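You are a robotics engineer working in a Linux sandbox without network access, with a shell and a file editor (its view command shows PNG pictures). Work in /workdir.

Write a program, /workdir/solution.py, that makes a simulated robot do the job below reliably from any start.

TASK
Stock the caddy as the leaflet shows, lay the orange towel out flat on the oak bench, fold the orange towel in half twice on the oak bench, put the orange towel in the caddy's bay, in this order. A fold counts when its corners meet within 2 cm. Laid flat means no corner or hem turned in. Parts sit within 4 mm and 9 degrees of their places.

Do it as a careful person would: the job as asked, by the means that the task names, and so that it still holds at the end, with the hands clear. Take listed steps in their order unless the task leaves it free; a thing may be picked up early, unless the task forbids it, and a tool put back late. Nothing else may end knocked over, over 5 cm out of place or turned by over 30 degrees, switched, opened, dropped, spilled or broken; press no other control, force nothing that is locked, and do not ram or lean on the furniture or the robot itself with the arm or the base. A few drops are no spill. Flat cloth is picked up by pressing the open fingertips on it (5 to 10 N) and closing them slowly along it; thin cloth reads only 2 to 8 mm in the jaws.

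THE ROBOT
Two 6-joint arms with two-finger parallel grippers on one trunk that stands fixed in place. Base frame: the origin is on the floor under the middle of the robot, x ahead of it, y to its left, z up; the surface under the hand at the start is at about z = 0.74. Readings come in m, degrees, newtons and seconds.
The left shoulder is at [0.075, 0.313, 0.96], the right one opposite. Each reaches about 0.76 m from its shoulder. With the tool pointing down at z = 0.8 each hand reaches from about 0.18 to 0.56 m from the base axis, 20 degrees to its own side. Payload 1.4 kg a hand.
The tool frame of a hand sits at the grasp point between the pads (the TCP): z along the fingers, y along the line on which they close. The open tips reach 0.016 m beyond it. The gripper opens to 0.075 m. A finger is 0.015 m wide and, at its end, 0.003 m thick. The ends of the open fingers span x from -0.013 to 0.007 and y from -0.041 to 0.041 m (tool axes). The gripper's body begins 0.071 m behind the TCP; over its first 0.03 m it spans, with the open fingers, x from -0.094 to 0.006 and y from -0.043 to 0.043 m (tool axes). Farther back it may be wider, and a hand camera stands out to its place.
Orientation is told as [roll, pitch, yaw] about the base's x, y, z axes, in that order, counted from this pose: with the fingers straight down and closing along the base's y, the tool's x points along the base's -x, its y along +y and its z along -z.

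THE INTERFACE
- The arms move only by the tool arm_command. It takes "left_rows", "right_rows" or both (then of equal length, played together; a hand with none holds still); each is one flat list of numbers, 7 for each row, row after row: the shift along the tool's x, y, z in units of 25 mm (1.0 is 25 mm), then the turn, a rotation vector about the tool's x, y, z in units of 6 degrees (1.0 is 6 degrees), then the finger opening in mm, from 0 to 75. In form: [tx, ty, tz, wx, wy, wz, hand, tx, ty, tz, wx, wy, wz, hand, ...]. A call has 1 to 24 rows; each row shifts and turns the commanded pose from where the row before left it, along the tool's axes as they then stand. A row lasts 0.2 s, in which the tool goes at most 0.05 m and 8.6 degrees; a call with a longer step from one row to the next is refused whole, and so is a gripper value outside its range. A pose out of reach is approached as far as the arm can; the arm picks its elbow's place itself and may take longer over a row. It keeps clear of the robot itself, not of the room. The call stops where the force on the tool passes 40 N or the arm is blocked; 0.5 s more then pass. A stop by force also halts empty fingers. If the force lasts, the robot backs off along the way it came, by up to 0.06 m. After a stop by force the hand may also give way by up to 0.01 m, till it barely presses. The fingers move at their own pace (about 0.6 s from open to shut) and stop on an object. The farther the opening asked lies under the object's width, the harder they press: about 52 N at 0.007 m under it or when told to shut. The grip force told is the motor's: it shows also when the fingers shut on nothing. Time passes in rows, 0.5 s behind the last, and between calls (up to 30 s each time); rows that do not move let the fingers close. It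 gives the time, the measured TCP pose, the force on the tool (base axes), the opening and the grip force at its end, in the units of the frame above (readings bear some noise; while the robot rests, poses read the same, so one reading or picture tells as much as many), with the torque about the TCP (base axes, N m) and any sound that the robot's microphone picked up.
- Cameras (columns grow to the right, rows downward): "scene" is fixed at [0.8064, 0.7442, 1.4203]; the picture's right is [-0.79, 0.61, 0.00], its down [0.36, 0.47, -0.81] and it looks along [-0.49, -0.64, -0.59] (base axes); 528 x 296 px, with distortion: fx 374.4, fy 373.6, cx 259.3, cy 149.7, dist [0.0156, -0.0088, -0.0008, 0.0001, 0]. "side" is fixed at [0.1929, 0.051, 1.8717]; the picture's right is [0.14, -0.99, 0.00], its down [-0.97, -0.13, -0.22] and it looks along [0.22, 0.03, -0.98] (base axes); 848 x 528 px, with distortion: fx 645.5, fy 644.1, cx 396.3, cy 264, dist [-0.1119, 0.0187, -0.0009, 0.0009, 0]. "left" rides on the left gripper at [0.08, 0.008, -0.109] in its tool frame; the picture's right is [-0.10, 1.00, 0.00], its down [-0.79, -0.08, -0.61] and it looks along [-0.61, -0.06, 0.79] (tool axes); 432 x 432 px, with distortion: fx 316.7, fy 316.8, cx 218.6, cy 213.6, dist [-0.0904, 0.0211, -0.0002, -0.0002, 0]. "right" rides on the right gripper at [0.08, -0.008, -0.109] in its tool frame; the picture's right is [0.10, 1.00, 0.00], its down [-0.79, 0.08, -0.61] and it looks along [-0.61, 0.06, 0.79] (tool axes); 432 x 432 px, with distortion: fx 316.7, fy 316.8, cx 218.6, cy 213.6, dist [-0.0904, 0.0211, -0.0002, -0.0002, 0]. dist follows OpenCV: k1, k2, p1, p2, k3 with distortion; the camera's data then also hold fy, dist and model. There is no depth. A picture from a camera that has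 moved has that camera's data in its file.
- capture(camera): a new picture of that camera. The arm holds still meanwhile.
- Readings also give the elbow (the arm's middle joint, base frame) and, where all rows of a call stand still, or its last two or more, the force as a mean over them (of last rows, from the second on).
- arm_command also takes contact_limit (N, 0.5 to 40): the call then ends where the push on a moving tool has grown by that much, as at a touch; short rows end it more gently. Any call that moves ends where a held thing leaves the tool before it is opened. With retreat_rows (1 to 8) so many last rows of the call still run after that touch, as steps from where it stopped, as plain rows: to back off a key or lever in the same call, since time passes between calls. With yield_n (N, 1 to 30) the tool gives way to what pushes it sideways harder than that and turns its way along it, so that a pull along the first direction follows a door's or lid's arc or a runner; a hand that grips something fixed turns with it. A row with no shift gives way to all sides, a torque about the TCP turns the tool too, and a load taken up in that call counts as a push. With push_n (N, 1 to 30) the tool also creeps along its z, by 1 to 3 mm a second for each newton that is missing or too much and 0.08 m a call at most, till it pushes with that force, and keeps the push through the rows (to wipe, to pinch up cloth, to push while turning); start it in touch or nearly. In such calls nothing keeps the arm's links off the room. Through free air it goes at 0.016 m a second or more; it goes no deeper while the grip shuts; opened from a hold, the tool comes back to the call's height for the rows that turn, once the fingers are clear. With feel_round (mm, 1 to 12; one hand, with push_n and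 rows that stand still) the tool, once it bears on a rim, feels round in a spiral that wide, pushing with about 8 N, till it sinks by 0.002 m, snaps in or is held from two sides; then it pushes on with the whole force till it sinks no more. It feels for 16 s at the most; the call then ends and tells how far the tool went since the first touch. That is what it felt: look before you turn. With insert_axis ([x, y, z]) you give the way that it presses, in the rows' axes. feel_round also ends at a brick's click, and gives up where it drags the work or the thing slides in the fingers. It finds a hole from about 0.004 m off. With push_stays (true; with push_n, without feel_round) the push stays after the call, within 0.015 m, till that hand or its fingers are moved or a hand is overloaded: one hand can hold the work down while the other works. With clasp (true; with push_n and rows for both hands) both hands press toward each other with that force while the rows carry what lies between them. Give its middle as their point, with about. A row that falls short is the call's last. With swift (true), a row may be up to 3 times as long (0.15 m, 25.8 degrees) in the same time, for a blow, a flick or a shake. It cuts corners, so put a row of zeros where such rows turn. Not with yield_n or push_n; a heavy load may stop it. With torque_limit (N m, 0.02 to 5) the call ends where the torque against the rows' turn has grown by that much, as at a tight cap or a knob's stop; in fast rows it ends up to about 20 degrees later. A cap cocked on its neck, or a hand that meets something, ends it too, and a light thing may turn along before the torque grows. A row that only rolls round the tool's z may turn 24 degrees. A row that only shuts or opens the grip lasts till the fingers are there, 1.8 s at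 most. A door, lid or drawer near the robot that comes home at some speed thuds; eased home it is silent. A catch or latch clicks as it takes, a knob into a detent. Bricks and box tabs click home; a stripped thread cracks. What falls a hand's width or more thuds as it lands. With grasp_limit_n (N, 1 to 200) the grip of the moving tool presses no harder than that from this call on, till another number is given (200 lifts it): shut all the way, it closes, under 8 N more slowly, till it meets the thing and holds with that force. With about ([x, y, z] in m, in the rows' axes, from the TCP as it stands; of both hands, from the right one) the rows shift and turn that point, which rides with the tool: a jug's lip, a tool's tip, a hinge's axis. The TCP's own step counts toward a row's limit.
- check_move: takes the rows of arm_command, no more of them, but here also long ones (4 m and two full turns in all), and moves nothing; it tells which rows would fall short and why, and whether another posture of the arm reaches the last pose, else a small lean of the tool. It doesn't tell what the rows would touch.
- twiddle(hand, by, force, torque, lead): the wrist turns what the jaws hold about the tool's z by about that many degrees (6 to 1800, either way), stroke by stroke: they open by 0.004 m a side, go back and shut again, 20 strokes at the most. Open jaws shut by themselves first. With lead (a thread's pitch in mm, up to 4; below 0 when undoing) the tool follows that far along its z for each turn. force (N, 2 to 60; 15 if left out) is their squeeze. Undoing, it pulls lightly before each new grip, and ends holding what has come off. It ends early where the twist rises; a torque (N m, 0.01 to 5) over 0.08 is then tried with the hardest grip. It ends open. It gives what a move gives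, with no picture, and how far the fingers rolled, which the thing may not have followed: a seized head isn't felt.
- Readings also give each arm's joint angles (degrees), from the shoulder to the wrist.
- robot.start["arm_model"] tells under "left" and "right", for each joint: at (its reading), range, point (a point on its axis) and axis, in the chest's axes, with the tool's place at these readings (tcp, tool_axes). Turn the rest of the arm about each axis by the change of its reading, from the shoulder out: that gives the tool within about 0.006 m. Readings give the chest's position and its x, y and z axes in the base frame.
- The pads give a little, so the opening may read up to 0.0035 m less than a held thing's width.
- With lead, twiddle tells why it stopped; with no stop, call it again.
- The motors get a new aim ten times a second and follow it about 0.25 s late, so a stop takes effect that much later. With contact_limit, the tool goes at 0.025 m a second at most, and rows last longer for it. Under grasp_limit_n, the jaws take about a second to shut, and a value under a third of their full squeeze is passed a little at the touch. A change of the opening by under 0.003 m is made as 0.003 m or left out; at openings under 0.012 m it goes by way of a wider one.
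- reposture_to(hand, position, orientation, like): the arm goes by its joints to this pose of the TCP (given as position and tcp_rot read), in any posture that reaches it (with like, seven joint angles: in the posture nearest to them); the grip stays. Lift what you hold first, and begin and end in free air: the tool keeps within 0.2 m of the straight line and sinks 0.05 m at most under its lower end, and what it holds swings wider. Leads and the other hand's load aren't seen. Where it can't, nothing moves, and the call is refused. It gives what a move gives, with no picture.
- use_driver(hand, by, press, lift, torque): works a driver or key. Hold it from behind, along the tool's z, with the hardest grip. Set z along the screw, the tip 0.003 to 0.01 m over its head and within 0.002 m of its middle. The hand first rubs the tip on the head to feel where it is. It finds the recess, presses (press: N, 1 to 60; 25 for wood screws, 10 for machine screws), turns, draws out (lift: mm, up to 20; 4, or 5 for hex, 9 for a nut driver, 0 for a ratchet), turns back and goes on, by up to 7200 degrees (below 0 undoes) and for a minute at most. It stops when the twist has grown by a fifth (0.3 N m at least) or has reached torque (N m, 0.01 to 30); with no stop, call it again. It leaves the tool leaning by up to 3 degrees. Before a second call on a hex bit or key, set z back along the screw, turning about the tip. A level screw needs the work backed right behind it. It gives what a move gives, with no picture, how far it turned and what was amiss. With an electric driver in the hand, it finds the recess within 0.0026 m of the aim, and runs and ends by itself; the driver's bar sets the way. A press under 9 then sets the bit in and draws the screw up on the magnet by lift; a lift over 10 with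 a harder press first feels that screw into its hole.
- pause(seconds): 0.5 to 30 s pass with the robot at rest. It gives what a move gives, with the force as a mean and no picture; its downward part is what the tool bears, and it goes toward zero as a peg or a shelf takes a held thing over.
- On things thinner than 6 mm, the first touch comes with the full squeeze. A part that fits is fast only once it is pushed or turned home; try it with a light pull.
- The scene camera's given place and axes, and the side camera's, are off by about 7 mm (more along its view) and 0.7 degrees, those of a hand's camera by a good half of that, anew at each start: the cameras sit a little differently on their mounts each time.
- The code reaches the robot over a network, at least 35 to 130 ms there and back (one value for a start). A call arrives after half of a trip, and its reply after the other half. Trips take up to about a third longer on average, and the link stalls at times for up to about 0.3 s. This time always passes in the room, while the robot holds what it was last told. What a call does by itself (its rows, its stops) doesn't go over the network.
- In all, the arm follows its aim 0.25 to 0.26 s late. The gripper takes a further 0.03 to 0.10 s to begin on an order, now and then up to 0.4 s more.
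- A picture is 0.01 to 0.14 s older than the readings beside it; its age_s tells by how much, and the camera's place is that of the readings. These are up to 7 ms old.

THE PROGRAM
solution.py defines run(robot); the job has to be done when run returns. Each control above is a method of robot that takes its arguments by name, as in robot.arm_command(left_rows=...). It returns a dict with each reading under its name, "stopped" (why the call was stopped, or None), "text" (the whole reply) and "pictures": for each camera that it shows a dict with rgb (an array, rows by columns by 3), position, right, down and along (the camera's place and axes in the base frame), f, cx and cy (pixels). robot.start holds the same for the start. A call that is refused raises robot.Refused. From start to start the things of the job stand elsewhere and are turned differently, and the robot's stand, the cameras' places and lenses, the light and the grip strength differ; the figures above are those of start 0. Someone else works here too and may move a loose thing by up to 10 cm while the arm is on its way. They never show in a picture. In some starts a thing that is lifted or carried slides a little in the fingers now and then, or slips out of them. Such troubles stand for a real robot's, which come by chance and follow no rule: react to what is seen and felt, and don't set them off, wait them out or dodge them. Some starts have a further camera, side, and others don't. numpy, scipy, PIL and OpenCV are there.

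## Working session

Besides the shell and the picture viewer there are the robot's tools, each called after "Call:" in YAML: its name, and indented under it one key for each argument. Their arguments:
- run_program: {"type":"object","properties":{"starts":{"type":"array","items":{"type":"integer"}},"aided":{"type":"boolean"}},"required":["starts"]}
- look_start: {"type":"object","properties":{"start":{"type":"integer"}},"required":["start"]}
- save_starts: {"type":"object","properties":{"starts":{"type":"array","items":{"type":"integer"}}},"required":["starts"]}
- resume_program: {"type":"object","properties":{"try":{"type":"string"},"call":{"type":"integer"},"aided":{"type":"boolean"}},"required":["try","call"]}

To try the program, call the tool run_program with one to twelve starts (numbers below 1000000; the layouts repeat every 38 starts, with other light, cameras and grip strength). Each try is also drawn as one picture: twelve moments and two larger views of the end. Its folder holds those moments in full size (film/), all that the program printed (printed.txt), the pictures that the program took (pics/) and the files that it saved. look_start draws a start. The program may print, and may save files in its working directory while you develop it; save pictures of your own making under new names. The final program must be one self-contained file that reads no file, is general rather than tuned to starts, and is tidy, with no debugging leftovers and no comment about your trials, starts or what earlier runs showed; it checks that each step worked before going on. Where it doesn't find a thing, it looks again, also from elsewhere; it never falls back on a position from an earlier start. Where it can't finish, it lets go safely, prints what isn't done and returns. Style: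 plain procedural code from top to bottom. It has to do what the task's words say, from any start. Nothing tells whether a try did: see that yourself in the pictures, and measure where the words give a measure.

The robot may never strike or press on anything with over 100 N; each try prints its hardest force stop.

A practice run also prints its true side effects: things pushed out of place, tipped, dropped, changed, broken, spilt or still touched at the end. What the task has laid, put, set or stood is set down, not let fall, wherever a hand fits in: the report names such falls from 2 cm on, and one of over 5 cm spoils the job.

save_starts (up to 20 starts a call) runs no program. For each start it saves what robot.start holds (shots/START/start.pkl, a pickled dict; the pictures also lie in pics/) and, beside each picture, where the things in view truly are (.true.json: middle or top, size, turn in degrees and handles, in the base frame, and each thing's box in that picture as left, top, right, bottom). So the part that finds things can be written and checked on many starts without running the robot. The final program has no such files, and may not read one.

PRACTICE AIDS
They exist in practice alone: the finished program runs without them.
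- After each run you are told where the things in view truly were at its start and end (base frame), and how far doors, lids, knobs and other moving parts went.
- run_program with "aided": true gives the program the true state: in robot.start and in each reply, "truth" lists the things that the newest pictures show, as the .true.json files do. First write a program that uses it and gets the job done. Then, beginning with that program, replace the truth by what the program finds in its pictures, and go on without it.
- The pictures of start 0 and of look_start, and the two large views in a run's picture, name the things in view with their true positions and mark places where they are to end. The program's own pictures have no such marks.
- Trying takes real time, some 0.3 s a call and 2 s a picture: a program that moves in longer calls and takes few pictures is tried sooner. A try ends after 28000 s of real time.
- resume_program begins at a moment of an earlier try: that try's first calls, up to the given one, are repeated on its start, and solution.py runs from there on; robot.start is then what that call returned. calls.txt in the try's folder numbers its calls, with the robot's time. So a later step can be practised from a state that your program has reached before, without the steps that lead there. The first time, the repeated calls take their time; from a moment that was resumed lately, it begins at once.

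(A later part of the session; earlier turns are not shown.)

```bash
cd /workdir && cat src/towel.py && cat src/dev.py
```

```text
# ---------------------------------------------------------------- seeing the towel

SIDE = 0.31
FINE = 0.002
CLOTH_Z = BENCH_Z + 0.003


def cloth_map(views, middle, z=CLOTH_Z):
    """The towel as seen from above: its mask on a fine grid, how deep inside it each cell lies, and its outline, anticlockwise."""
    span = np.arange(-0.32, 0.32, FINE)
    origin = np.array([middle[0] + span[0], middle[1] + span[0], z])
    share, seen = share_of(views, "orange", np.stack(np.broadcast_arrays(middle[0] + span[:, None], middle[1] + span[None, :], z), -1))
    labels, count = ndimage.label(ndimage.binary_closing(ndimage.binary_opening(share > 0.5, iterations=2), iterations=2))
    if not count or np.bincount(labels.ravel())[1:].max() * FINE ** 2 < 0.004:
        return None
    mask = ndimage.binary_erosion(ndimage.binary_fill_holes(labels == 1 + np.argmax(np.bincount(labels.ravel())[1:])))
    cells = max(cv2.findContours(mask.T.astype(np.uint8), cv2.RETR_EXTERNAL, cv2.CHAIN_APPROX_NONE)[0], key=len)[::-1, 0]
    ring = ndimage.gaussian_filter1d(cells * FINE, 1.0, axis=0, mode="wrap")
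    run = np.concatenate([[0], np.cumsum(np.linalg.norm(np.roll(ring, -1, 0) - ring, axis=1))])
    outline = np.column_stack([np.interp(np.arange(0, run[-1], FINE), run[:-1], ring[:, k], period=run[-1]) for k in (0, 1)])
    return {"origin": origin, "mask": mask, "outline": origin + np.pad(outline, ((0, 0), (0, 1))), "area": mask.sum() * FINE ** 2,
            "depth": FINE * (ndimage.distance_transform_edt(mask) - ndimage.distance_transform_edt(~mask)).astype(np.float32),
            "middle": origin + np.append(np.argwhere(mask).mean(0) * FINE, 0), "unseen": int((ndimage.binary_dilation(mask, iterations=3) & ~mask & (seen == 0)).sum())}


def depth_in(cloth, points):
    """How far inside the towel's outline the points lie."""
    return sample(cloth["depth"] + 1, (np.asarray(points) - cloth["origin"])[..., 1::-1] / FINE) - 1


def corners_of(cloth, reach=0.026):
    """The sharp corners of the outline: place, angle, and the ways along the two edges."""
    outline, k = cloth["outline"], round(reach / FINE)
    after, before = np.roll(outline, -k, 0) - outline, np.roll(outline, k, 0) - outline
    angle = np.degrees(np.arctan2(np.cross(after, before)[:, 2], (after * before).sum(1))) % 360
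    sharpest = np.nonzero((angle == ndimage.minimum_filter1d(angle, 2 * k + 1, mode="wrap")) & (angle < 135))[0]
    return [{"at": outline[i] - 0.002 * unit(after[i] + before[i]), "angle": angle[i], "index": i} for i in sharpest]


def whole_hems(cloth):
    """The stretches of the outline that are straight, as long as a side and end in corners: pairs of ends, anticlockwise."""
    corners, hems = corners_of(cloth), []
    for a in corners:
        for b in corners:
            chord = b["at"] - a["at"]
            if abs(np.linalg.norm(chord) - SIDE) < 0.02 and max(a["angle"], b["angle"]) < 122:
                between = np.roll(cloth["outline"], -a["index"], 0)[:(b["index"] - a["index"]) % len(cloth["outline"])]
                if np.abs((between - a["at"]) @ cross(UP, unit(chord))).max() < 0.022:
                    hems.append((a["at"], b["at"]))
    return hems


def box_of(cloth):
    """The four corners, anticlockwise, of the straight sides that best fit the outline."""
    outline = cloth["outline"]
    box = np.pad(cv2.boxPoints(cv2.minAreaRect((outline[:, :2] * 1000).astype(np.float32))) / 1000.0, ((0, 0), (0, 1))) + outline[0, 2] * UP
    box = box[np.argsort([bearing(corner - box.mean(0)) for corner in box])]
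    normals, offsets = [], []
    for a, b in zip(box, np.roll(box, -1, 0)):
        along, inward = ((outline - a) @ np.column_stack([unit(b - a), cross(UP, unit(b - a))])).T
        own = (np.abs(along / np.linalg.norm(b - a) - 0.5) < 0.4) & (inward < 0.3 * np.linalg.norm(box - np.roll(box, 1, 0), axis=1).min())
        slope, start = np.polyfit(along[own], inward[own], 1) if own.sum() > 5 else (0.0, 0.0)
        normals.append(cross(UP, unit(b - a)) - slope * unit(b - a))
        offsets.append(normals[-1] @ a + start)
    return np.array([np.linalg.solve([normals[k - 1], normals[k], UP], [offsets[k - 1], offsets[k], outline[0, 2]]) for k in range(4)])


def is_flat(cloth):
    """Whether the towel shows as its whole square, with no corner or hem turned in."""
    box = box_of(cloth)
    sides = np.linalg.norm(box - np.roll(box, 1, 0), axis=1)
    log('flat?', np.round(box[:, :2], 3).tolist(), sides.round(3), depth_in(cloth, box).round(3), round(cloth['area'] / SIDE ** 2, 3))  #dev
    return cloth["area"] > 0.965 * SIDE ** 2 and np.abs(sides - SIDE).max() < 0.016 and depth_in(cloth, box).min() > -0.012


def see_towel(middle, z=CLOTH_Z):
    """Both hands look down on the towel in turn."""
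    views = []
    for hand in OTHER:
        park(OTHER[hand])
        state["grip"][hand] = 75.0
        for shift, tilt in ((-0.05, -15), (0.06, -5)):
            views.append(look_at(hand, middle + [shift, 0, 0], -0.6 * bearing(middle - ARM_BASE[hand]), tilt, 0.38))
    park("right")
    return cloth_map([view for view in views if view], middle, z)


# ---------------------------------------------------------------- handling cloth
# A hold is where a hand's fingertips are and how it is turned: x, y, z, yaw, tilt.

TIP = np.array([0.005, 0.0, 0.016])
LOW_TILTS, HIGH_TILTS = range(-20, 43, 6), range(-20, 71, 9)


def hold_pose(hold):
    R = tool_axes(hold[3], hold[4])
    return hold[:3] - R @ TIP, R


def hold_now(hand):
    p, R = tool_now(hand)
    return np.array([*(p + R @ TIP), wrap(bearing(R[:, 1]) - 90), math.degrees(math.asin(-R[2, 0]))])


def above(hold, height):
    return hold + [0, 0, height, 0, 0]


def lead(stations, step=0.02, **options):
    """Leads the hands together through the stations, each of which gives a hold for every hand."""
    stations = [{hand: hold_now(hand) for hand in stations[0]}] + list(stations)
    paths = {hand: [] for hand in stations[0]}
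    for a, b in zip(stations, stations[1:]):
        count = max(steps_between(hold_pose(a[hand]), hold_pose(b[hand]), step) for hand in paths)
        for hand in paths:
            paths[hand] += [read_joints(hand, *hold_pose(hold)) for hold in np.linspace(a[hand], b[hand], count + 1)[1:]]
    return command(paths, **options)


def ease(hand, hold, opening=0.05):
    """How well the hand reaches a hold and keeps clear there; far below zero where it doesn't."""
    reach = within_reach(hand, hold_pose(hold))
    worst = min(reach, 500 * clearance(hand, hold_pose(above(hold, 0.014)), opening, None, ("towel",)) - 2, 6) if reach > -8 else reach
    return worst if worst >= 0 else 4 * worst - 20


def hold_options(hand, places, tilt, tilts, opening=0.05):
    """Holds at these places, rows of cost, point and yaw, with each tilt: their merits and the holds, the best first."""
    options = [(ease(hand, hold, opening) - cost - 0.04 * abs(hold[4] - tilt), hold) for cost, point, yaw in places for hold in (np.array([*point, yaw, t]) for t in tilts)]
    return sorted(options, key=lambda option: -option[0])[:45]


def best_station(options):
    """The holds, one from each hand's options, that suit best and keep the arms apart, and their merit."""
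    if len(options) == 1:
        return next((choices[0][0], {hand: choices[0][1]}) for hand, choices in options.items())
    left, right = ([(merit, hold, arm_balls(hand, read_joints(hand, *hold_pose(hold)))) for merit, hold in options[hand]] for hand in OTHER)
    merit, a, b = max(((min(a[0], b[0]) + 0.5 * max(a[0], b[0]) + 1000 * min(apart(a[2], b[2]) - 0.012, 0), a[1], b[1]) for a in left for b in right), key=lambda choice: choice[0])
    return merit / 1.5, {"left": a, "right": b}


def station(points, yaws, tilt):
    """The best holds at these points, near these yaws and this tilt."""
    tilts = LOW_TILTS if min(point[2] for point in points.values()) < 0.8 else HIGH_TILTS
    merit, holds = best_station({hand: hold_options(hand, [(0.1 * abs(twist), point, yaws[hand] + twist) for twist in (0, -12, 12, -28, 28, -48, 48)], tilt, tilts)
                                 for hand, point in points.items()})
    log('station', round(merit, 1), {h[0]: np.round(v, 3).tolist() for h, v in holds.items()})  #dev
    return merit, holds


def pinch_places(cloth, corner, yaw, opening, margin, turns=range(-75, 76, 15)):
    """For yaws about this one, the place nearest to the corner that has both open fingertips on the cloth."""
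    span = np.arange(-0.08, 0.081, 0.002)
    points, places = corner + np.stack(np.meshgrid(span, span, [0.0]), -1).reshape(-1, 3), []
    for turn in turns:
        tips = [points + s * (opening / 2 + 0.002) * heading(yaw + turn + 90) + a * heading(yaw + turn) for s in (-1, 1) for a in (-0.002, 0.004)]
        far = np.linalg.norm(points - corner, axis=1) + (np.min([depth_in(cloth, tip) for tip in tips], axis=0) < margin)
        places.append((0.05 * abs(turn) + 150 * max(0.0, far.min() - 0.5 * opening - 1.5 * margin), points[np.argmin(far)], yaw + turn))
    return places


def touch_down(hand, level, force):
    """Lowers the fingertips in small steps till they rest, then bears on them."""
    for _ in range(8):
        gap = hold_now(hand)[2] - level
        if gap < 0.001 or (nudge(hand, min(gap, 0.004))[2] > -0.0008 and gap < 0.003):
            break
    for push in (2.0, force):
        for _ in range(4):
            if press(hand, TIP, push)[2] > -0.0012:
                break


def close_on(hand, keep_still, force):
    """Closes the fingers slowly. The one toward keep_still stays where it is, so that the towel isn't dragged."""
    for _ in range(3):
        p, R = state["aim"][hand]
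        width = width_now(hand)
        widths = np.linspace(1000 * width, 0, int(width / 0.004) + 2)[1:]
        shift = width / 2 * (tool_now(hand)[1][:, 1] @ keep_still) * (tool_now(hand)[1][:, 1] * [1, 1, 0])
        state["aim"][hand], state["grip"][hand] = (p + shift, R), 0.0
        if not play({hand: [[*(shift @ R / len(widths) / 0.025), 0, 0, 0, w] for w in widths] + [STILL + [0.0]] * 2}):
            break
        state["grip"][hand] = 1000 * width_now(hand)
        press(hand, TIP, force)


def pinch(hand, hold, opening, keep_still, force=7):
    """Presses the open fingertips on the cloth, closes them along it and lifts a little. Gives the hold, if it has caught."""
    state["grip"][hand] = 1000 * opening
    travel(hand, hold_pose(above(hold, 0.04)), ("towel",))
    lead([{hand: above(hold, 0.012)}], 0.008)
    settle(hand, hold_pose(above(hold, 0.008))[0], 0.002)
    if np.linalg.norm((hold_now(hand) - hold)[:3]) > 0.02:
        return None
    touch_down(hand, hold[2], force)
    log('pressed', hand, np.round((hold_now(hand) - hold)[:3] * 1000, 1), state['reply'][hand + '_contact_force'], extra())  #dev
    close_on(hand, keep_still, force)
    caught = hold_now(hand)
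    log('closed', hand, opening, np.round((caught - hold)[:3] * 1000, 1), state['reply'][hand + '_contact_force'], width_now(hand), extra())  #dev
    lead([{hand: above(caught, 0.012)}], 0.004)
    return caught if width_now(hand) > 0.0012 else None


def let_go(holds, keep_still, opening, lift=0.05):
    """Opens the fingers just over the bench, so that the cloth between them spreads again, and lifts the hands."""
    for part in (0.25, 0.5, 0.75, 1.0):
        for hand in holds:
            state["grip"][hand] = 1000 * opening * part
        lead([{hand: hold - [*(heading(hold[3] + 90) * (heading(hold[3] + 90) @ keep_still[hand]) * part * opening / 2), 0, 0] for hand, hold in holds.items()}], touching=True)
    lead([{hand: above(hold_now(hand), lift) for hand in holds}], 0.01)


import pickle, time, traceback
LOG = []
NM = dict(blue='blue screen spray', red='red air blower', white='white swab tube', yellow='yellow key brush', green='green gel tub', purple='purple lube bottle', pink='pink keycap puller', caddy='grey cleaning caddy', towel='orange towel', tray='beige supplies tray')
TRUTH = {}
np.set_printoptions(suppress=True, legacy='1.25', linewidth=300)
def log(*a):
    with open('log.txt', 'a') as f: print('%d' % state.get('reply', {}).get('time', 0), '#%d' % len(LOG), *a, file=f)
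def extra():
    return ' | '.join(l[:260] for l in state['reply']['text'].split('\n') if not l.startswith(('left_', 'right_', 'time', 'chest', 'left joint', 'right joint', 'stopped')) and l.strip() and 'truth' not in l[:20])
def keep(view, reply):
    for t in reply.get('truth') or []:
        o = TRUTH.get(t['name'])
        if o and 'centre' in t and 'centre' in o and np.linalg.norm(np.subtract(t['centre'], o['centre'])) > 0.008 and t['name'] != NM.get(state.get('busy')):
            log('MOVED', t['name'], o['centre'], t['centre'], t.get('tilt'))
        TRUTH[t['name']] = t
    LOG.append(dict({k: view[k] for k in ('K', 'dist', 't', 'R', 'hand', 'joints', 'opening', 'tool')}, png=cv2.imencode('.png', view['rgb'])[1], truth=reply.get('truth'),
                    held=state['held'][view['hand']], things={n: {k: v for k, v in t.items()} for n, t in state['things'].items()}, unknowns=dict(state['unknowns'])))
def truth_of(t):
    T = TRUTH.get(NM[t['name']])
    o = 'm%.2f n%d ' % (t['match'], len(t['edges'][0])) if 'match' in t else ''
    if not T: return o + str(np.round(t['at'], 3))
    c = t['at'] + (t['axes'][:, 2] * HEIGHTS[t['name']] / 2 if t['name'] in HEIGHTS else -0.014 * UP)
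    return o + 'err' + str(np.round((c - T['centre']) * 1000, 1)) + ' tilt %s' % T.get('tilt')
def true_miss(name):
    T, C = TRUTH.get(NM[name]), TRUTH.get(NM['caddy'])
    if not T or not C: return ''
    h = np.array(C['centre']) + rot(UP * np.radians(C['yaw'])) @ [RINGS[name][0], RINGS[name][1], 0.014 + HEIGHTS[name] / 2]
    return 'miss' + str(np.round((T['centre'] - h) * 1000, 1)) + ' tilt %s' % T.get('tilt')
def save():
    pickle.dump(dict(log=LOG, snaps=SNAPS, cloths=CLOTHS, state={k: v for k, v in state.items() if k not in ('robot', 'reply')}), open('log.pkl', 'wb'))
def mark(name):
    state['reply'] = state['robot'].arm_command(left_rows=STILL + [state['grip']['left']])
    log('MARK', name, state['reply']['time'])
    pickle.dump({k: v for k, v in state.items() if k not in ('robot',)} | dict(reply={k: v for k, v in state['reply'].items() if k != 'pictures'}), open(name + '.pkl', 'wb'))
LAYOUTS = {0: [0.407, -0.29], 1: [0.46, -0.345], 2: [0.507, -0.415], 3: [0.332, -0.326], 4: [0.535, -0.339], 5: [0.473, -0.293], 6: [0.451, -0.374], 7: [0.446, -0.377], 8: [0.414, -0.446], 9: [0.554, -0.425], 10: [0.499, -0.39], 11: [0.321, -0.293], 12: [0.472, -0.315], 13: [0.524, -0.368], 14: [0.444, -0.334], 15: [0.419, -0.312], 16: [0.461, -0.405], 17: [0.462, -0.335], 18: [0.511, -0.36], 19: [0.46, -0.437], 20: [0.478, -0.295], 21: [0.419, -0.318], 22: [0.439, -0.261], 23: [0.428, -0.438], 24: [0.416, -0.301], 25: [0.391, -0.383], 26: [0.465, -0.442], 27: [0.451, -0.306], 28: [0.369, -0.373], 29: [0.449, -0.355], 30: [0.365, -0.455], 31: [0.466, -0.382], 32: [0.475, -0.305], 33: [0.497, -0.355], 34: [0.469, -0.28], 35: [0.455, -0.198], 36: [0.455, -0.452], 37: [0.543, -0.425]}
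def layout():
    c = state['things']['caddy']['at'][:2]
    return min(LAYOUTS, key=lambda i: np.linalg.norm(c - LAYOUTS[i]))
def snap(tag, cams=('side', 'scene')):
    for c in cams:
        r = state['robot'].capture(camera=c)
        for t in r.get('truth') or []: TRUTH[t['name']] = t
        SNAPS.append((tag, c, cv2.imencode('.png', r['pictures'][c]['rgb'])[1]))
    T = TRUTH.get(NM['towel'])
    if T: log('TOWEL', tag, (np.array(T['own_corners']) * 1000).round().astype(int).tolist(), T['lies_open'], T['top_z'], {k: v for k, v in T.items() if k not in ('name', 'centre', 'corners', 'own_corners', 'lies_open', 'top_z', 'box')} or '')
SNAPS = []; CLOTHS = []
job = run
def run(robot):
    t0 = time.time()
    try:
        job(robot)
    except Exception:
        log(traceback.format_exc()); print('CRASH')
    log('END real', round(time.time() - t0), 'cpu', round(time.process_time()))
    save()
```

```bash
cd /workdir && cat src/move.py
```

```text
# ---------------------------------------------------------------- moving
# Rows are steps from the commanded pose, which is kept in state["aim"]. Friction holds each joint back by its
# lag, so the aim leads by that much along the way the joint last turned.

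LAG = np.array([0.3, 0.8, 0.55, 0.4, 0.35, 0.35])
STIFFNESS = np.radians([80, 80, 80, 10, 10, 10])
BACKLASH = np.array([0.1, 0, 0, 0, 0, 0])
STILL = [0.0] * 6


def read_pose(hand):
    reply = state["reply"]
    return np.array(reply[hand + "_position"]), Rotation.from_euler("xyz", reply[hand + "_tcp_rot"], degrees=True).as_matrix() @ TOOL_DOWN


def joints_now(hand):
    return joints_for(hand, *read_pose(hand)) + state["loose"][hand]


def tool_now(hand):
    return true_pose(hand, joints_now(hand))


def width_now(hand):
    return state["reply"][hand + "_grip_width"]


def play(rows, **options):
    """Plays rows, a list for each hand; tells why they were stopped, if they were."""
    for first in range(0, len(next(iter(rows.values()))), 24):
        flat = {hand + "_rows": [float(x) for row in part[first:first + 24] for x in row] for hand, part in rows.items()}
        before = {hand: joints_now(hand) for hand in rows}
        state["reply"] = state["robot"].arm_command(**flat, **options)
        for hand in rows:
            state["loose"][hand] = np.clip(before[hand] - joints_for(hand, *read_pose(hand)), -BACKLASH, BACKLASH)
        if state["reply"]["stopped"]:
            for hand in rows:
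                state["aim"][hand] = read_pose(hand)
            return state["reply"]["stopped"]
    return None


def command(paths, touching=False, **options):
    """Leads each hand through its list of joint readings; the lists are equally long."""
    aims, runs = {}, {}
    for hand, path in paths.items():
        last, way, runs[hand] = joints_now(hand), state["way"][hand], np.zeros(6)
        aims[hand] = [state["aim"][hand]]
        for q in path:
            moving = np.abs(q - last) > 0.06
            turned = np.where(moving, np.sign(q - last), way)
            runs[hand] = np.where(turned == way, runs[hand], 0) + np.abs(q - last) * moving
            way, last = turned, np.where(moving, q, last)
            aims[hand].append(pose_for(hand, q + LAG * way))
        state["way"][hand], state["aim"][hand] = way, aims[hand][-1]
    rows = {hand: [] for hand in paths}
    for k in range(len(path)):
        steps = {hand: (a[k + 1][0] - a[k][0], rotvec(a[k][1].T @ a[k + 1][1])) for hand, a in aims.items()}
        count = max(int(max(np.linalg.norm(shift) / 0.048, np.linalg.norm(turn) / 0.145)) + 1 for shift, turn in steps.values())
        for hand, (shift, turn) in steps.items():
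            for part in range(count):
                axes = aims[hand][k][1] @ rot(turn * part / count)
                rows[hand].append([*(shift @ axes / count / 0.025), *(np.degrees(turn) / count / 6), state["grip"][hand]])
    for hand in paths:
        rows[hand].append(STILL + [state["grip"][hand]])
    stopped = play(rows, **options)
    for hand, path in paths.items():
        if not stopped and not touching:
            state["loose"][hand] = np.where(runs[hand] > 0.6, -BACKLASH * state["way"][hand], state["loose"][hand])
            q, aimed = joints_now(hand), joints_for(hand, *state["aim"][hand])
            missed = np.linalg.norm(pose_for(hand, q)[0] - pose_for(hand, path[-1])[0]) > 0.02
            state["aim"][hand] = pose_for(hand, np.where((runs[hand] > 0.4) | missed, q + LAG * state["way"][hand], aimed))
        log('move', hand[0], len(rows[hand]), 't' * touching, np.round(tool_now(hand)[0], 4), np.round((tool_now(hand)[0] - true_pose(hand, path[-1])[0]) * 1000, 1), round(width_now(hand) * 1000, 1), stopped or '', extra())  #dev
    return stopped


def set_grip(hands, opening, **options):
    for hand in hands:
        state["grip"][hand] = opening * 1000.0
    return play({hand: [STILL + [opening * 1000.0]] for hand in hands}, **options)


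def levers(hand, point):
    """How a point of the tool moves for each degree of each joint."""
    q = joints_now(hand)
    places = np.array([p + R @ point for p, R in (pose_for(hand, q + 0.1 * e) for e in np.eye(7, 6, -1))])
    return (places[1:] - places[0]).T / 0.1


def aim_at(hand, q, count=1):
    """Takes the aim to these joint readings in so many rows. Gives how far the tool went."""
    before, start, rows = joints_now(hand), tool_now(hand)[0], []
    count = max(count, steps_between(state["aim"][hand], pose_for(hand, q), 0.03))
    for between in np.linspace(joints_for(hand, *state["aim"][hand]), q, count + 1)[1:]:
        (p, R), aim = state["aim"][hand], pose_for(hand, between)
        rows.append([*((aim[0] - p) @ R / 0.025), *(np.degrees(rotvec(R.T @ aim[1])) / 6), state["grip"][hand]])
        state["aim"][hand] = aim
    play({hand: rows + [STILL + [state["grip"][hand]]]})
    turned = joints_now(hand) - before
    state["way"][hand] = np.where(np.abs(turned) > 0.08, np.sign(turned), state["way"][hand])
    log('nudge', hand[0], np.round((tool_now(hand)[0] - start) * 1000, 1), np.round(state['reply'][hand + '_contact_force'], 1), state['reply']['stopped'] or '')  #dev
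    return tool_now(hand)[0] - start


def nudge(hand, down, aside=(0, 0, 0)):
    """Lowers the aim by a small step and shifts it with the least turn of the joints. Gives how far the tool went."""
    p, R = state["aim"][hand]
    point = state["held"][hand]["at"] if state["held"][hand] else np.zeros(3)
    return aim_at(hand, joints_for(hand, p - down * UP, R) + np.linalg.pinv(levers(hand, point)) @ aside)


def press(hand, point, force):
    """Bears straight down with this force on what the tool's point touches. Gives how far the tool went."""
    turns = -force * np.degrees(levers(hand, point)[2]) / STIFFNESS
    return aim_at(hand, joints_now(hand) + turns + np.clip(turns, -LAG, LAG), 2)


def poses_between(a, b, count):
    turn = rotvec(a[1].T @ b[1])
    return [(a[0] + (b[0] - a[0]) * k / count, a[1] @ rot(turn * k / count)) for k in range(1, count + 1)]


def steps_between(a, b, step):
    return int(max(np.linalg.norm(b[0] - a[0]) / step, np.linalg.norm(rotvec(a[1].T @ b[1])) / 0.12)) + 1


def straight(hand, a, b, step):
    return [read_joints(hand, *pose) for pose in poses_between(a, b, steps_between(a, b, step))]


def by_joints(hand, a, b, step):
    count = int(max(np.abs(b - a).max() / 6.5, np.linalg.norm(pose_for(hand, a)[0] - pose_for(hand, b)[0]) / step)) + 1
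    return [a + (b - a) * k / count for k in range(1, count + 1)]


def slide(hand, goal, step=0.02, **options):
    """Moves the tool in a straight line."""
    return command({hand: straight(hand, tool_now(hand), goal, step)}, **options)


def settle(hand, place, within):
    """Corrects the tool's place till it is within so much of the one wanted."""
    for _ in range(6):
        off = place - tool_now(hand)[0]
        if np.linalg.norm(off * [1, 1, 0.6]) < within:
            break
        nudge(hand, 0.0, np.clip(off, -0.004, 0.004))


def look(hand):
    picture = state["robot"].capture(camera=hand)
    view = hand_view(hand, picture["pictures"][hand], width_now(hand))
    view["joints"] = view["joints"] + state["loose"][hand]
    place_view(view)
    keep(view, picture)  #dev
    return view


# ---------------------------------------------------------------- keeping clear

ENVELOPES = {"yellow": [(0.078, 0.012), (0.108, 0.0165)], "white": [(0.086, 0.016)], "red": [(0.074, 0.025), (0.086, 0.017), (0.128, 0.005)],
             "blue": [(0.09, 0.018), (0.128, 0.0105)], "pink": [(0.108, 0.011)], "purple": [(0.055, 0.0135), (0.084, 0.0085)], "green": [(0.056, 0.026)]}
HAND_BALLS = np.array([[-0.044, 0, -0.125, 0.04], [0.088, 0, -0.118, 0.026], [-0.005, 0, -0.003, 0.02]]
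                      + [[x, side * y, z, r] for side in (-1, 1) for x, y, z, r in ((-0.045, 0.075, -0.07, 0.03), (-0.06, 0.02, -0.04, 0.022))])
WALL_Y = -0.6


@functools.lru_cache(None)
def gripper_balls(millimetres):
    """The gripper as balls in tool axes, rows of place and radius: first the two blades, then the rest."""
    half, blades = millimetres / 2000.0, []
    for back in np.linspace(0, 0.058, 7):
        low, high = max(-0.09, -0.009 - 1.45 * back), 0.007 - 0.09 * back
        for s in np.linspace(-1, 1, 2 + int((high - low) / 0.016)):
            thick = 0.003 + back * (0.12 + 0.26 * (1 - s * s))
            blades += [[(low + high + s * (high - low)) / 2, side * y, 0.016 - back, 0.0] for side in (-1, 1) for y in (half, half + thick)]
    outer = max(0.046, half + 0.024)
    rest = [[x, y, z, 0.004] for x in (-0.09, -0.067, -0.044, -0.021, 0.002) for y in np.linspace(-outer, outer, 9) for z in (-0.066, -0.097)]
    rest += [[x, y, -0.048, 0.004] for x in (-0.07, -0.044, -0.018) for y in (-outer, -half - 0.014, half + 0.014, outer)]
    rest += [[-0.044, 0, z, 0.042] for z in (-0.125, -0.16, -0.19)] + [[x, 0, -0.128, 0.009] for x in (0.0, 0.015, 0.03, 0.045, 0.06)]
    return np.array(blades), np.array(rest + [[0.088, 0, -0.118, 0.03]])


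def supply_balls(thing):
    angle = np.linspace(0, 2 * math.pi, 8, endpoint=False)
    heights = np.linspace(0, HEIGHTS[thing["name"]], 6)
    radii = [next(r for top, r in ENVELOPES[thing["name"]] if top >= h - 1e-6) for h in heights]
    own = np.array([[r * math.cos(a), r * math.sin(a), h] for h, r in zip(heights, radii) for a in angle])
    return np.column_stack([thing["at"] + own @ thing["axes"].T, np.zeros(len(own))])


def outside(a, b):
    """Distance from a body, given the distances beyond two of its faces that meet squarely."""
    return np.hypot(np.maximum(a, 0), np.maximum(b, 0)) + np.minimum(np.maximum(a, b), 0)


def gap_to_supply(thing, points):
    own = (points - thing["at"]) @ thing["axes"]
    out = np.hypot(own[:, 0], own[:, 1])
    return np.min([outside(out - r, np.maximum(own[:, 2] - top, -own[:, 2])) for top, r in ENVELOPES[thing["name"]]], axis=0)


def gap_to_box(thing, half, top, points):
    own = np.abs((points - thing["at"]) @ thing["axes"])
    return outside(outside(own[:, 0] - half[0], own[:, 1] - half[1]), points[:, 2] - top)


def gaps(points, without=()):
    """Distance of each point from all that stands about, but for what is named in without."""
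    found = [points[:, 1] - WALL_Y, outside(points[:, 0] - 0.14, points[:, 2] - 0.93)]
    if "bench" not in without:
        found.append(points[:, 2] - BENCH_Z)
    for name, thing in state["things"].items():
        if name in without:
            continue
        if name in PROFILES:
            found.append(gap_to_supply(thing, points))
        elif name == "leaflet":
            x, y, z = ((points - thing["at"]) @ thing["axes"]).T
            face = np.max([z * math.cos(LEAFLET_SLOPE) - x * math.sin(LEAFLET_SLOPE), z - LEAFLET_TOP, x - 0.22], axis=0)
            found.append(outside(face, np.abs(y) - LEAFLET_HALF) - 0.006)
        else:
            half, top = {"caddy": (CADDY_HALF, CADDY_TOP), "tray": (TRAY_HALF, TRAY_TOP)}.get(name) or (thing["half"], thing["top"])
            found.append(gap_to_box(thing, half, top, points))
    return np.min(found, axis=0)


def arm_parts(hand, pose, q):
    """The elbow, the wrist, and the way of the link beyond the wrist."""
    out = heading(q[0])
    upper, link = (math.sin(a) * out + math.cos(a) * UP for a in np.radians([q[1], q[1] + q[2] + q[3]]))
    return ARM_BASE[hand] + SHOULDER_OUT * out + UPPER_ARM * upper, pose[0] - pose[1] @ WRIST_TO_TCP - WRIST_LINK * link, link


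def arm_balls(hand, q):
    """The forearm, the wrist's motors and the gripper as a few balls, rows of place and radius."""
    p, R = pose_for(hand, q)
    elbow, wrist, link = arm_parts(hand, (p, R), q)
    hinge = cross(link, heading(q[0] + 90))
    arm = [[*(elbow + part * (wrist - elbow)), 0.035] for part in (0, 0.25, 0.5, 0.75)]
    arm += [[*(wrist + along * link + out * hinge), r] for along, out, r in ((0, 0, 0.055), (0.037, 0.06, 0.035), (0.074, 0.006, 0.036), (0.074, 0.066, 0.038))]
    return np.vstack([arm, np.column_stack([p + HAND_BALLS[:, :3] @ R.T, HAND_BALLS[:, 3]])])


def apart(a, b):
    """The distance between two sets of balls."""
    return float((np.linalg.norm(a[:, None, :3] - b[:, :3], axis=2) - a[:, None, 3] - b[:, 3]).min())


def clearance(hand, pose, opening, held=None, without=(), q=None):
    """The least distance of the hand, its forearm and what it holds from anything else."""
    p, R = pose
    balls = np.vstack(gripper_balls(round(opening * 1000)) + ((supply_balls(held),) if held else ()))
    elbow, wrist, _ = arm_parts(hand, pose, joints_for(hand, p, R) if q is None else q)
    points = np.vstack([p + balls[:, :3] @ R.T, wrist + np.linspace(0, 0.8, 5)[:, None] * (elbow - wrist)])
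    camera = points[len(balls) - (len(supply_balls(held)) if held else 0) - 1]
    own_arm = np.linalg.norm((camera - ARM_BASE[hand])[:2]) - 0.085
    return min(float((gaps(points, without) - np.append(balls[:, 3], [0.045] * 5)).min()), own_arm)


def within_reach(hand, pose):
    return min(joint_margin(read_joints(hand, *pose)), joints_for(hand, *pose)[2] - JOINT_LOW[2] + 6)


def raised(hand, pose, z):
    """The pose at height z or above, drawn toward the arm as far as its reach needs."""
    p = np.array([pose[0][0], pose[0][1], max(z, pose[0][2])])
    for _ in range(12):
        if z <= pose[0][2] or within_reach(hand, (p, pose[1])) > 0:
            break
        p = p + 0.015 * unit((ARM_BASE[hand] - p) * [1, 1, 0])
    return p, pose[1]


def travel(hand, goal, without=()):
    """Takes the hand to the goal by the lowest way that keeps clear of everything."""
    start, held = tool_now(hand), state["held"][hand]
    opening, step = max(width_now(hand), state["grip"][hand] / 1000.0), 0.028 if held else 0.04
    ends = [(pose[0], clearance(hand, pose, opening, held, without)) for pose in (start, goal)]
    best, other = None, arm_balls(OTHER[hand], joints_now(OTHER[hand]))
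    for lift in np.arange(0, 0.25, 0.03):
        z = min(start[0][2], goal[0][2]) + lift
        up, over = raised(hand, start, z), raised(hand, goal, z)
        first, second = read_joints(hand, *up), read_joints(hand, *over)
        path = straight(hand, start, up, 0.02) + [first] if z > start[0][2] + 0.005 else []
        path += by_joints(hand, first, second, step)
        path += [second] + straight(hand, over, goal, 0.02) if z > goal[0][2] + 0.005 else [read_joints(hand, *goal)]
        spare = 1.0
        for q in by_halves(path):
            pose = true_pose(hand, q)
            need = min([0.025] + [gap + 0.25 * np.linalg.norm(pose[0] - p) for p, gap in ends]) - 0.003
            spare = min(spare, clearance(hand, pose, opening, held, without, q) - need, (joint_margin(q) + 3) / 500, apart(arm_balls(hand, q), other) - 0.008)
        if best is None or spare > best[0]:
            best = spare, path
        if spare >= 0:
            break
    log('travel', hand[0], round(lift, 2), round(best[0], 3), np.round([e[1] for e in ends], 3))  #dev
    return command({hand: best[1]})


def by_halves(path):
    return path + [(a + b) / 2 for a, b in zip(path, path[1:])]


def park(hand):
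    side = np.sign(ARM_BASE[hand][1])
    if side * tool_now(hand)[0][1] < 0.36 or tool_now(hand)[0][2] < 0.93:
        travel(hand, (np.array([0.29, side * 0.39, 0.97]), tool_axes(side * 15, 0)))


def lookout(hand, target, turn, tilt, distance):
    """A clear pose from which the hand's camera sees the target, near the wanted turn from the arm's way, tilt and distance."""
    place, _ = mount_of(hand)
    yaw, best = bearing(target - ARM_BASE[hand]), None
    options = [(abs(more) + 0.7 * abs(lean) + 200 * farther + 40 * (1 - part), more, lean, farther, part) for more in (0, 10, 20, 30, 40)
               for lean in (0, -12, 12) for farther in (0, 0.04, 0.09, 0.15) for part in (1.0, 0.5)]
    for _, more, lean, farther, part in sorted(options):
        R = tool_axes(yaw + part * turn, tilt + more, lean)
        pose = target - R @ (place + (distance + farther) * unit([-0.38, -0.04 * np.sign(place[1]), 0.92])), R
        if within_reach(hand, pose) > 2 and clearance(hand, pose, state["grip"][hand] / 1000.0, state["held"][hand]) > state["berth"]:
            best = pose
            break
    return best


def look_at(hand, target, turn=0, tilt=0, distance=0.28):
    pose = lookout(hand, np.asarray(target, float), turn, tilt, distance)
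    if pose is None:
        return None
    travel(hand, pose)
    return look(hand)
```

```bash
cd /workdir && cat exp_t3.py && echo ------- && cat exp.py && echo ------- && cat mkres.sh mk.sh sh.sh && echo ------- && cat src/kin.py && echo ------- && cat t36.py t23.py t31.py
```

```text
def drape(holds, finish, way, opening, tag, end_z, length=0.155):
    """holds: caught holds; finish: where their middle is to end; way: unit vector of travel."""
    middle = np.mean([hold[:3] for hold in holds.values()], axis=0)
    def at(back, z, place=finish):
        points = {hand: np.append((place + hold[:3] - middle - back * way)[:2], z) for hand, hold in holds.items()}
        return station(points, {hand: hold[3] for hand, hold in holds.items()}, np.mean([hold[4] for hold in holds.values()]))[1]
    top = CLOTH_Z + length + 0.02
    lead([at(0, CLOTH_Z + 0.08, middle), at(0, top, middle)], 0.015, touching=True); snap(tag + 'up')
    for hand in holds: look(hand)
    lead([at(0.22, top)], 0.015, touching=True); snap(tag + 'back')
    lead([at(0.12, top - 0.08)], 0.012, touching=True); snap(tag + 'half')
    end = at(0, end_z)
    lead([at(0.03, end_z + 0.012), end], 0.012, touching=True); snap(tag + 'down')
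    for hand in holds: look(hand)
    log('end', {h: np.round(hold_now(h), 3) for h in holds})
    let_go(end, {hand: -way for hand in holds}, opening); snap(tag + 'open')


def run(robot):
    restore(robot)
    box = np.array([[0.276, -0.138, .743], [0.59, -0.156, .743], [0.603, 0.157, .743], [0.292, 0.172, .743]]); middle = box.mean(0)
    ends = {'left': (box[2] + box[3]) / 2, 'right': (box[0] + box[1]) / 2}
    across = unit(ends['left'] - ends['right']); way = -cross(UP, across)
    opening = 0.05
    merit, plan = best_station({hand: hold_options(hand, [(0, end + 0.016 * unit(middle - end), bearing(middle - end))], 10, LOW_TILTS) for hand, end in ends.items()})
    log('plan', merit, plan)
    holds = {hand: pinch(hand, plan[hand], opening, np.zeros(3)) for hand in OTHER}
    snap('1pinched')
    drape(holds, middle + 0.07 * way, way, opening, '1', 0.751)
    cloth = see_towel(middle, 0.747); CLOTHS.append(cloth); snap('fold1'); is_flat(cloth)
    mark('fold1')
    box = box_of(cloth); middle = box.mean(0)
    way = unit(middle - np.mean(sorted(box, key=lambda c: -c[1])[:2], axis=0)); opening = 0.06
    merit, plan = best_station({'right': hold_options('right', [(0, middle, bearing(way) + 90)], 5, LOW_TILTS)})
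    log('plan', merit, plan)
    holds = {'right': pinch('right', plan['right'], opening, np.zeros(3))}
    snap('2pinched'); look('right')
    if holds['right'] is None: return
    drape(holds, middle + 0.09 * way, way, opening, '2', 0.756)
    cloth = see_towel(middle, 0.752); CLOTHS.append(cloth); snap('fold2'); is_flat(cloth)
    mark('fold2')
-------


def run(robot):
    restore(robot)
    for k, (force, opening, tilt, x) in enumerate(((14, 0.06, 10, 0.41), (24, 0.06, 10, 0.41), (14, 0.06, 30, 0.41), (24, 0.04, 30, 0.41))):
        hold = np.array([x, 0.0, 0.746, 0.0, tilt])
        snap('%dbefore' % k, ('scene',))
        caught = pinch('right', hold, opening, np.zeros(3), force)
        snap('%dpinched' % k, ('scene',))
        if caught is not None:
            lead([{'right': above(caught, 0.06)}], 0.012); snap('%dup' % k, ('scene',)); look('right')
            lead([{'right': above(caught, 0.004)}], 0.008)
            let_go({'right': above(caught, 0.001)}, {'right': np.zeros(3)}, 0.075)
    snap('end')
-------
# usage: sh mkres.sh runs/X/laid.pkl exp.py  -> solution.py with the pickled state embedded
python - "$1" <<'P'
import pickle,base64,zlib,sys
s=pickle.load(open(sys.argv[1],'rb')); s['sightings']=[]; t=s.pop('reply')['time']
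open('/tmp/embed.py','w').write('\n\nimport base64, zlib, pickle\nSAVED = %r\n'%base64.b64encode(zlib.compress(pickle.dumps(s)))+'''def restore(robot):
    state.clear(); state.update(pickle.loads(zlib.decompress(base64.b64decode(SAVED))), robot=robot, reply=robot.start)
''')
import os,re
for l in open(os.path.dirname(sys.argv[1])+'/calls.txt'):
    if ('%.1f'%t) in l: print(l.strip()[:100])
P
cat /tmp/embed.py ${2:-exp.py} > /tmp/exp_res.py; sh mk.sh /tmp/exp_res.py
cat src/kin.py src/cam.py src/see.py prof.py src/see2.py src/cal.py src/bench.py src/move.py src/survey.py src/stock.py $(ls src/towel.py 2>/dev/null) ${1:-exp.py} src/dev.py > solution.py; python -m py_compile solution.py
grep -v -E " (move|travel|nudge|station|survey|MOVED) " runs/$1/log.txt | cut -c1-${2:-200}
-------
import functools
import math
import numpy as np
import cv2
from scipy.spatial.transform import Rotation
from scipy import ndimage

# ---------------------------------------------------------------- geometry of the robot

BENCH_Z = 0.74
UP = np.array([0.0, 0.0, 1.0])
TOOL_DOWN = np.diag([-1.0, 1.0, -1.0])
ARM_BASE = {"left": np.array([0.06, 0.3, 0.96]), "right": np.array([0.06, -0.3, 0.96])}
OTHER = {"left": "right", "right": "left"}
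SHOULDER_OUT, UPPER_ARM, FOREARM, FOREARM_BEND = 0.02, 0.264, 0.2523, 13.76
WRIST_LINK, WRIST_TO_TCP = 0.0736, np.array([0.044, 0.0, 0.1667])
JOINT_LOW = np.array([-140.0, -80.0, 37.0, -82.0, 10.0, -110.0])
JOINT_HIGH = np.array([140.0, 110.0, 165.0, 82.0, 170.0, 110.0])


def unit(v):
    v = np.asarray(v, float)
    return v / (np.linalg.norm(v) + 1e-12)


def cross(a, b):
    return np.array([a[1] * b[2] - a[2] * b[1], a[2] * b[0] - a[0] * b[2], a[0] * b[1] - a[1] * b[0]])


def rot(vector):
    return cv2.Rodrigues(np.asarray(vector, float))[0]


def rotvec(matrix):
    return Rotation.from_matrix(matrix).as_rotvec()


def wrap(degrees):
    return (degrees + 180.0) % 360.0 - 180.0


def heading(degrees):
    return np.array([math.cos(math.radians(degrees)), math.sin(math.radians(degrees)), 0.0])


def bearing(v):
    return math.degrees(math.atan2(v[1], v[0]))


def tool_axes(yaw, tilt=0.0, lean=0.0):
    """Fingers down, swung forward by tilt and to the left by lean, the whole turned by yaw."""
    return rot([0, 0, math.radians(yaw)]) @ rot([0, -math.radians(tilt), 0]) @ rot([math.radians(lean), 0, 0]) @ TOOL_DOWN


def joints_for(hand, p, R):
    """Joint angles (degrees) that put the TCP at p, R; the elbow is straight where the arm is too short."""
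    wrist = p - R @ WRIST_TO_TCP - ARM_BASE[hand]
    swing = bearing(wrist)
    out, side = heading(swing), heading(swing + 90)
    z = R[:, 2]
    pitch = math.degrees(math.atan2(z @ out, z[2])) % 360.0
    link = math.sin(math.radians(pitch)) * out + math.cos(math.radians(pitch)) * UP
    hinge = cross(link, side)
    roll = math.degrees(math.atan2(R[:, 1] @ hinge, -R[:, 0] @ hinge))
    end = wrist - WRIST_LINK * link - SHOULDER_OUT * out
    d = math.hypot(end @ out, end[2])
    bend = math.acos(min(1.0, max(-1.0, (d * d - UPPER_ARM ** 2 - FOREARM ** 2) / (2 * UPPER_ARM * FOREARM))))
    shoulder = math.degrees(math.atan2(end @ out, end[2])
                            - math.atan2(FOREARM * math.sin(bend), UPPER_ARM + FOREARM * math.cos(bend)))
    elbow = math.degrees(bend) + FOREARM_BEND
    return np.array([swing, shoulder, elbow, wrap(pitch - shoulder - elbow),
                     90.0 + math.degrees(math.asin(np.clip(z @ side, -1, 1))), roll])


def joint_margin(q):
    """Degrees that the tightest joint has left; below zero the pose is out of reach."""
    return float(min((q - JOINT_LOW).min(), (JOINT_HIGH - q).min()))


def pose_for(hand, q):
    """TCP position and axes at these joint angles."""
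    out, side = heading(q[0]), heading(q[0] + 90)

    def direction(angle):
        return math.sin(math.radians(angle)) * out + math.cos(math.radians(angle)) * UP

    link = direction(q[1] + q[2] + q[3])
    wrist = (ARM_BASE[hand] + SHOULDER_OUT * out + UPPER_ARM * direction(q[1])
             + FOREARM * direction(q[1] + q[2] - FOREARM_BEND) + WRIST_LINK * link)
    hinge = cross(link, side)
    z = math.cos(math.radians(q[4] - 90)) * link + math.sin(math.radians(q[4] - 90)) * side
    across = cross(hinge, z)
    c, s = math.cos(math.radians(q[5])), math.sin(math.radians(q[5]))
    x, y = -c * hinge + s * across, s * hinge + c * across
    R = np.column_stack([x, y, z])
    return wrist + R @ WRIST_TO_TCP, R
-------
exec(open('lib2.py').read())
D=load('020_start12')
state['things']={}
for hand,s in (('right',-1),):
  for yaw in (30,0,-20,-40,-60,-90,90,120,150):
    print('yaw',yaw)
    for y in (0.05,-0.05,-0.15,-0.3):
        print('  y',y,[int(within_reach(hand,hold_pose(np.array([x,y,0.746,yaw,-34])-[*(0.05*heading(yaw)),0,0]))) for x in np.arange(0.26,0.58,0.04)])
b=np.vstack(gripper_balls(60)); p,R=hold_pose(np.array([0,0,0,0,-34.])); P=p+b[:,:3]@R.T; k=np.argsort(P[:,2]-b[:,3]); print(np.unique(np.abs(np.column_stack([P,b[:,3]])[k[:70]].round(3)),axis=0)[::3])
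from dv import *
import sys
# run:k for hand views, run:tag:cam for snaps
ims=[]
for a in sys.argv[3:]:
    p=a.split(':'); D=L(p[0])
    if len(p)==2: im=pic(D['log'][int(p[1])])
    else:
        im=cv2.imdecode([s for s in D['snaps'] if s[0]==p[1] and s[1]==p[2]][int(p[3]) if len(p)>3 else 0][2],1)
        if p[2]=='side': im=im[60:492,210:642]
        else: im=cv2.resize(im[20:296,110:386],(432,432),interpolation=cv2.INTER_CUBIC)
    ims.append(im)
grid(ims,int(sys.argv[1]),'a',float(sys.argv[2]))
exec(open('lib2.py').read())
import sys,re
# run:k  -> top-down rectified view k with the true corners
ims=[]
for a in sys.argv[3:]:
    run,k=a.split(':'); D=load(run); e=D[int(k)]; v=vw(e); T=tr(e,'towel')
    c=np.array(T['own_corners']); mid=c.mean(0); g=np.arange(0.21,-0.21,-0.001)
    P=np.stack(np.broadcast_arrays(mid[0]+g[:,None],mid[1]+g[None,:],0.745),-1)
    im=np.clip(sample(v['colour'],project(v,P)),0,255).astype(np.uint8).copy()
    px=lambda p:(int(round((mid[1]+0.21-p[1])*1000)),int(round((mid[0]+0.21-p[0])*1000)))
    for i,q in enumerate(c):
        q=on_level(v,project(v,q[None]),0.745)[0]; cv2.circle(im,px(q),2,(0,0,255),-1); cv2.putText(im,str(i),px(q),0,0.5,(0,0,255))
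    ims.append(im)
grid(ims,int(sys.argv[1]),'a',float(sys.argv[2]))
```

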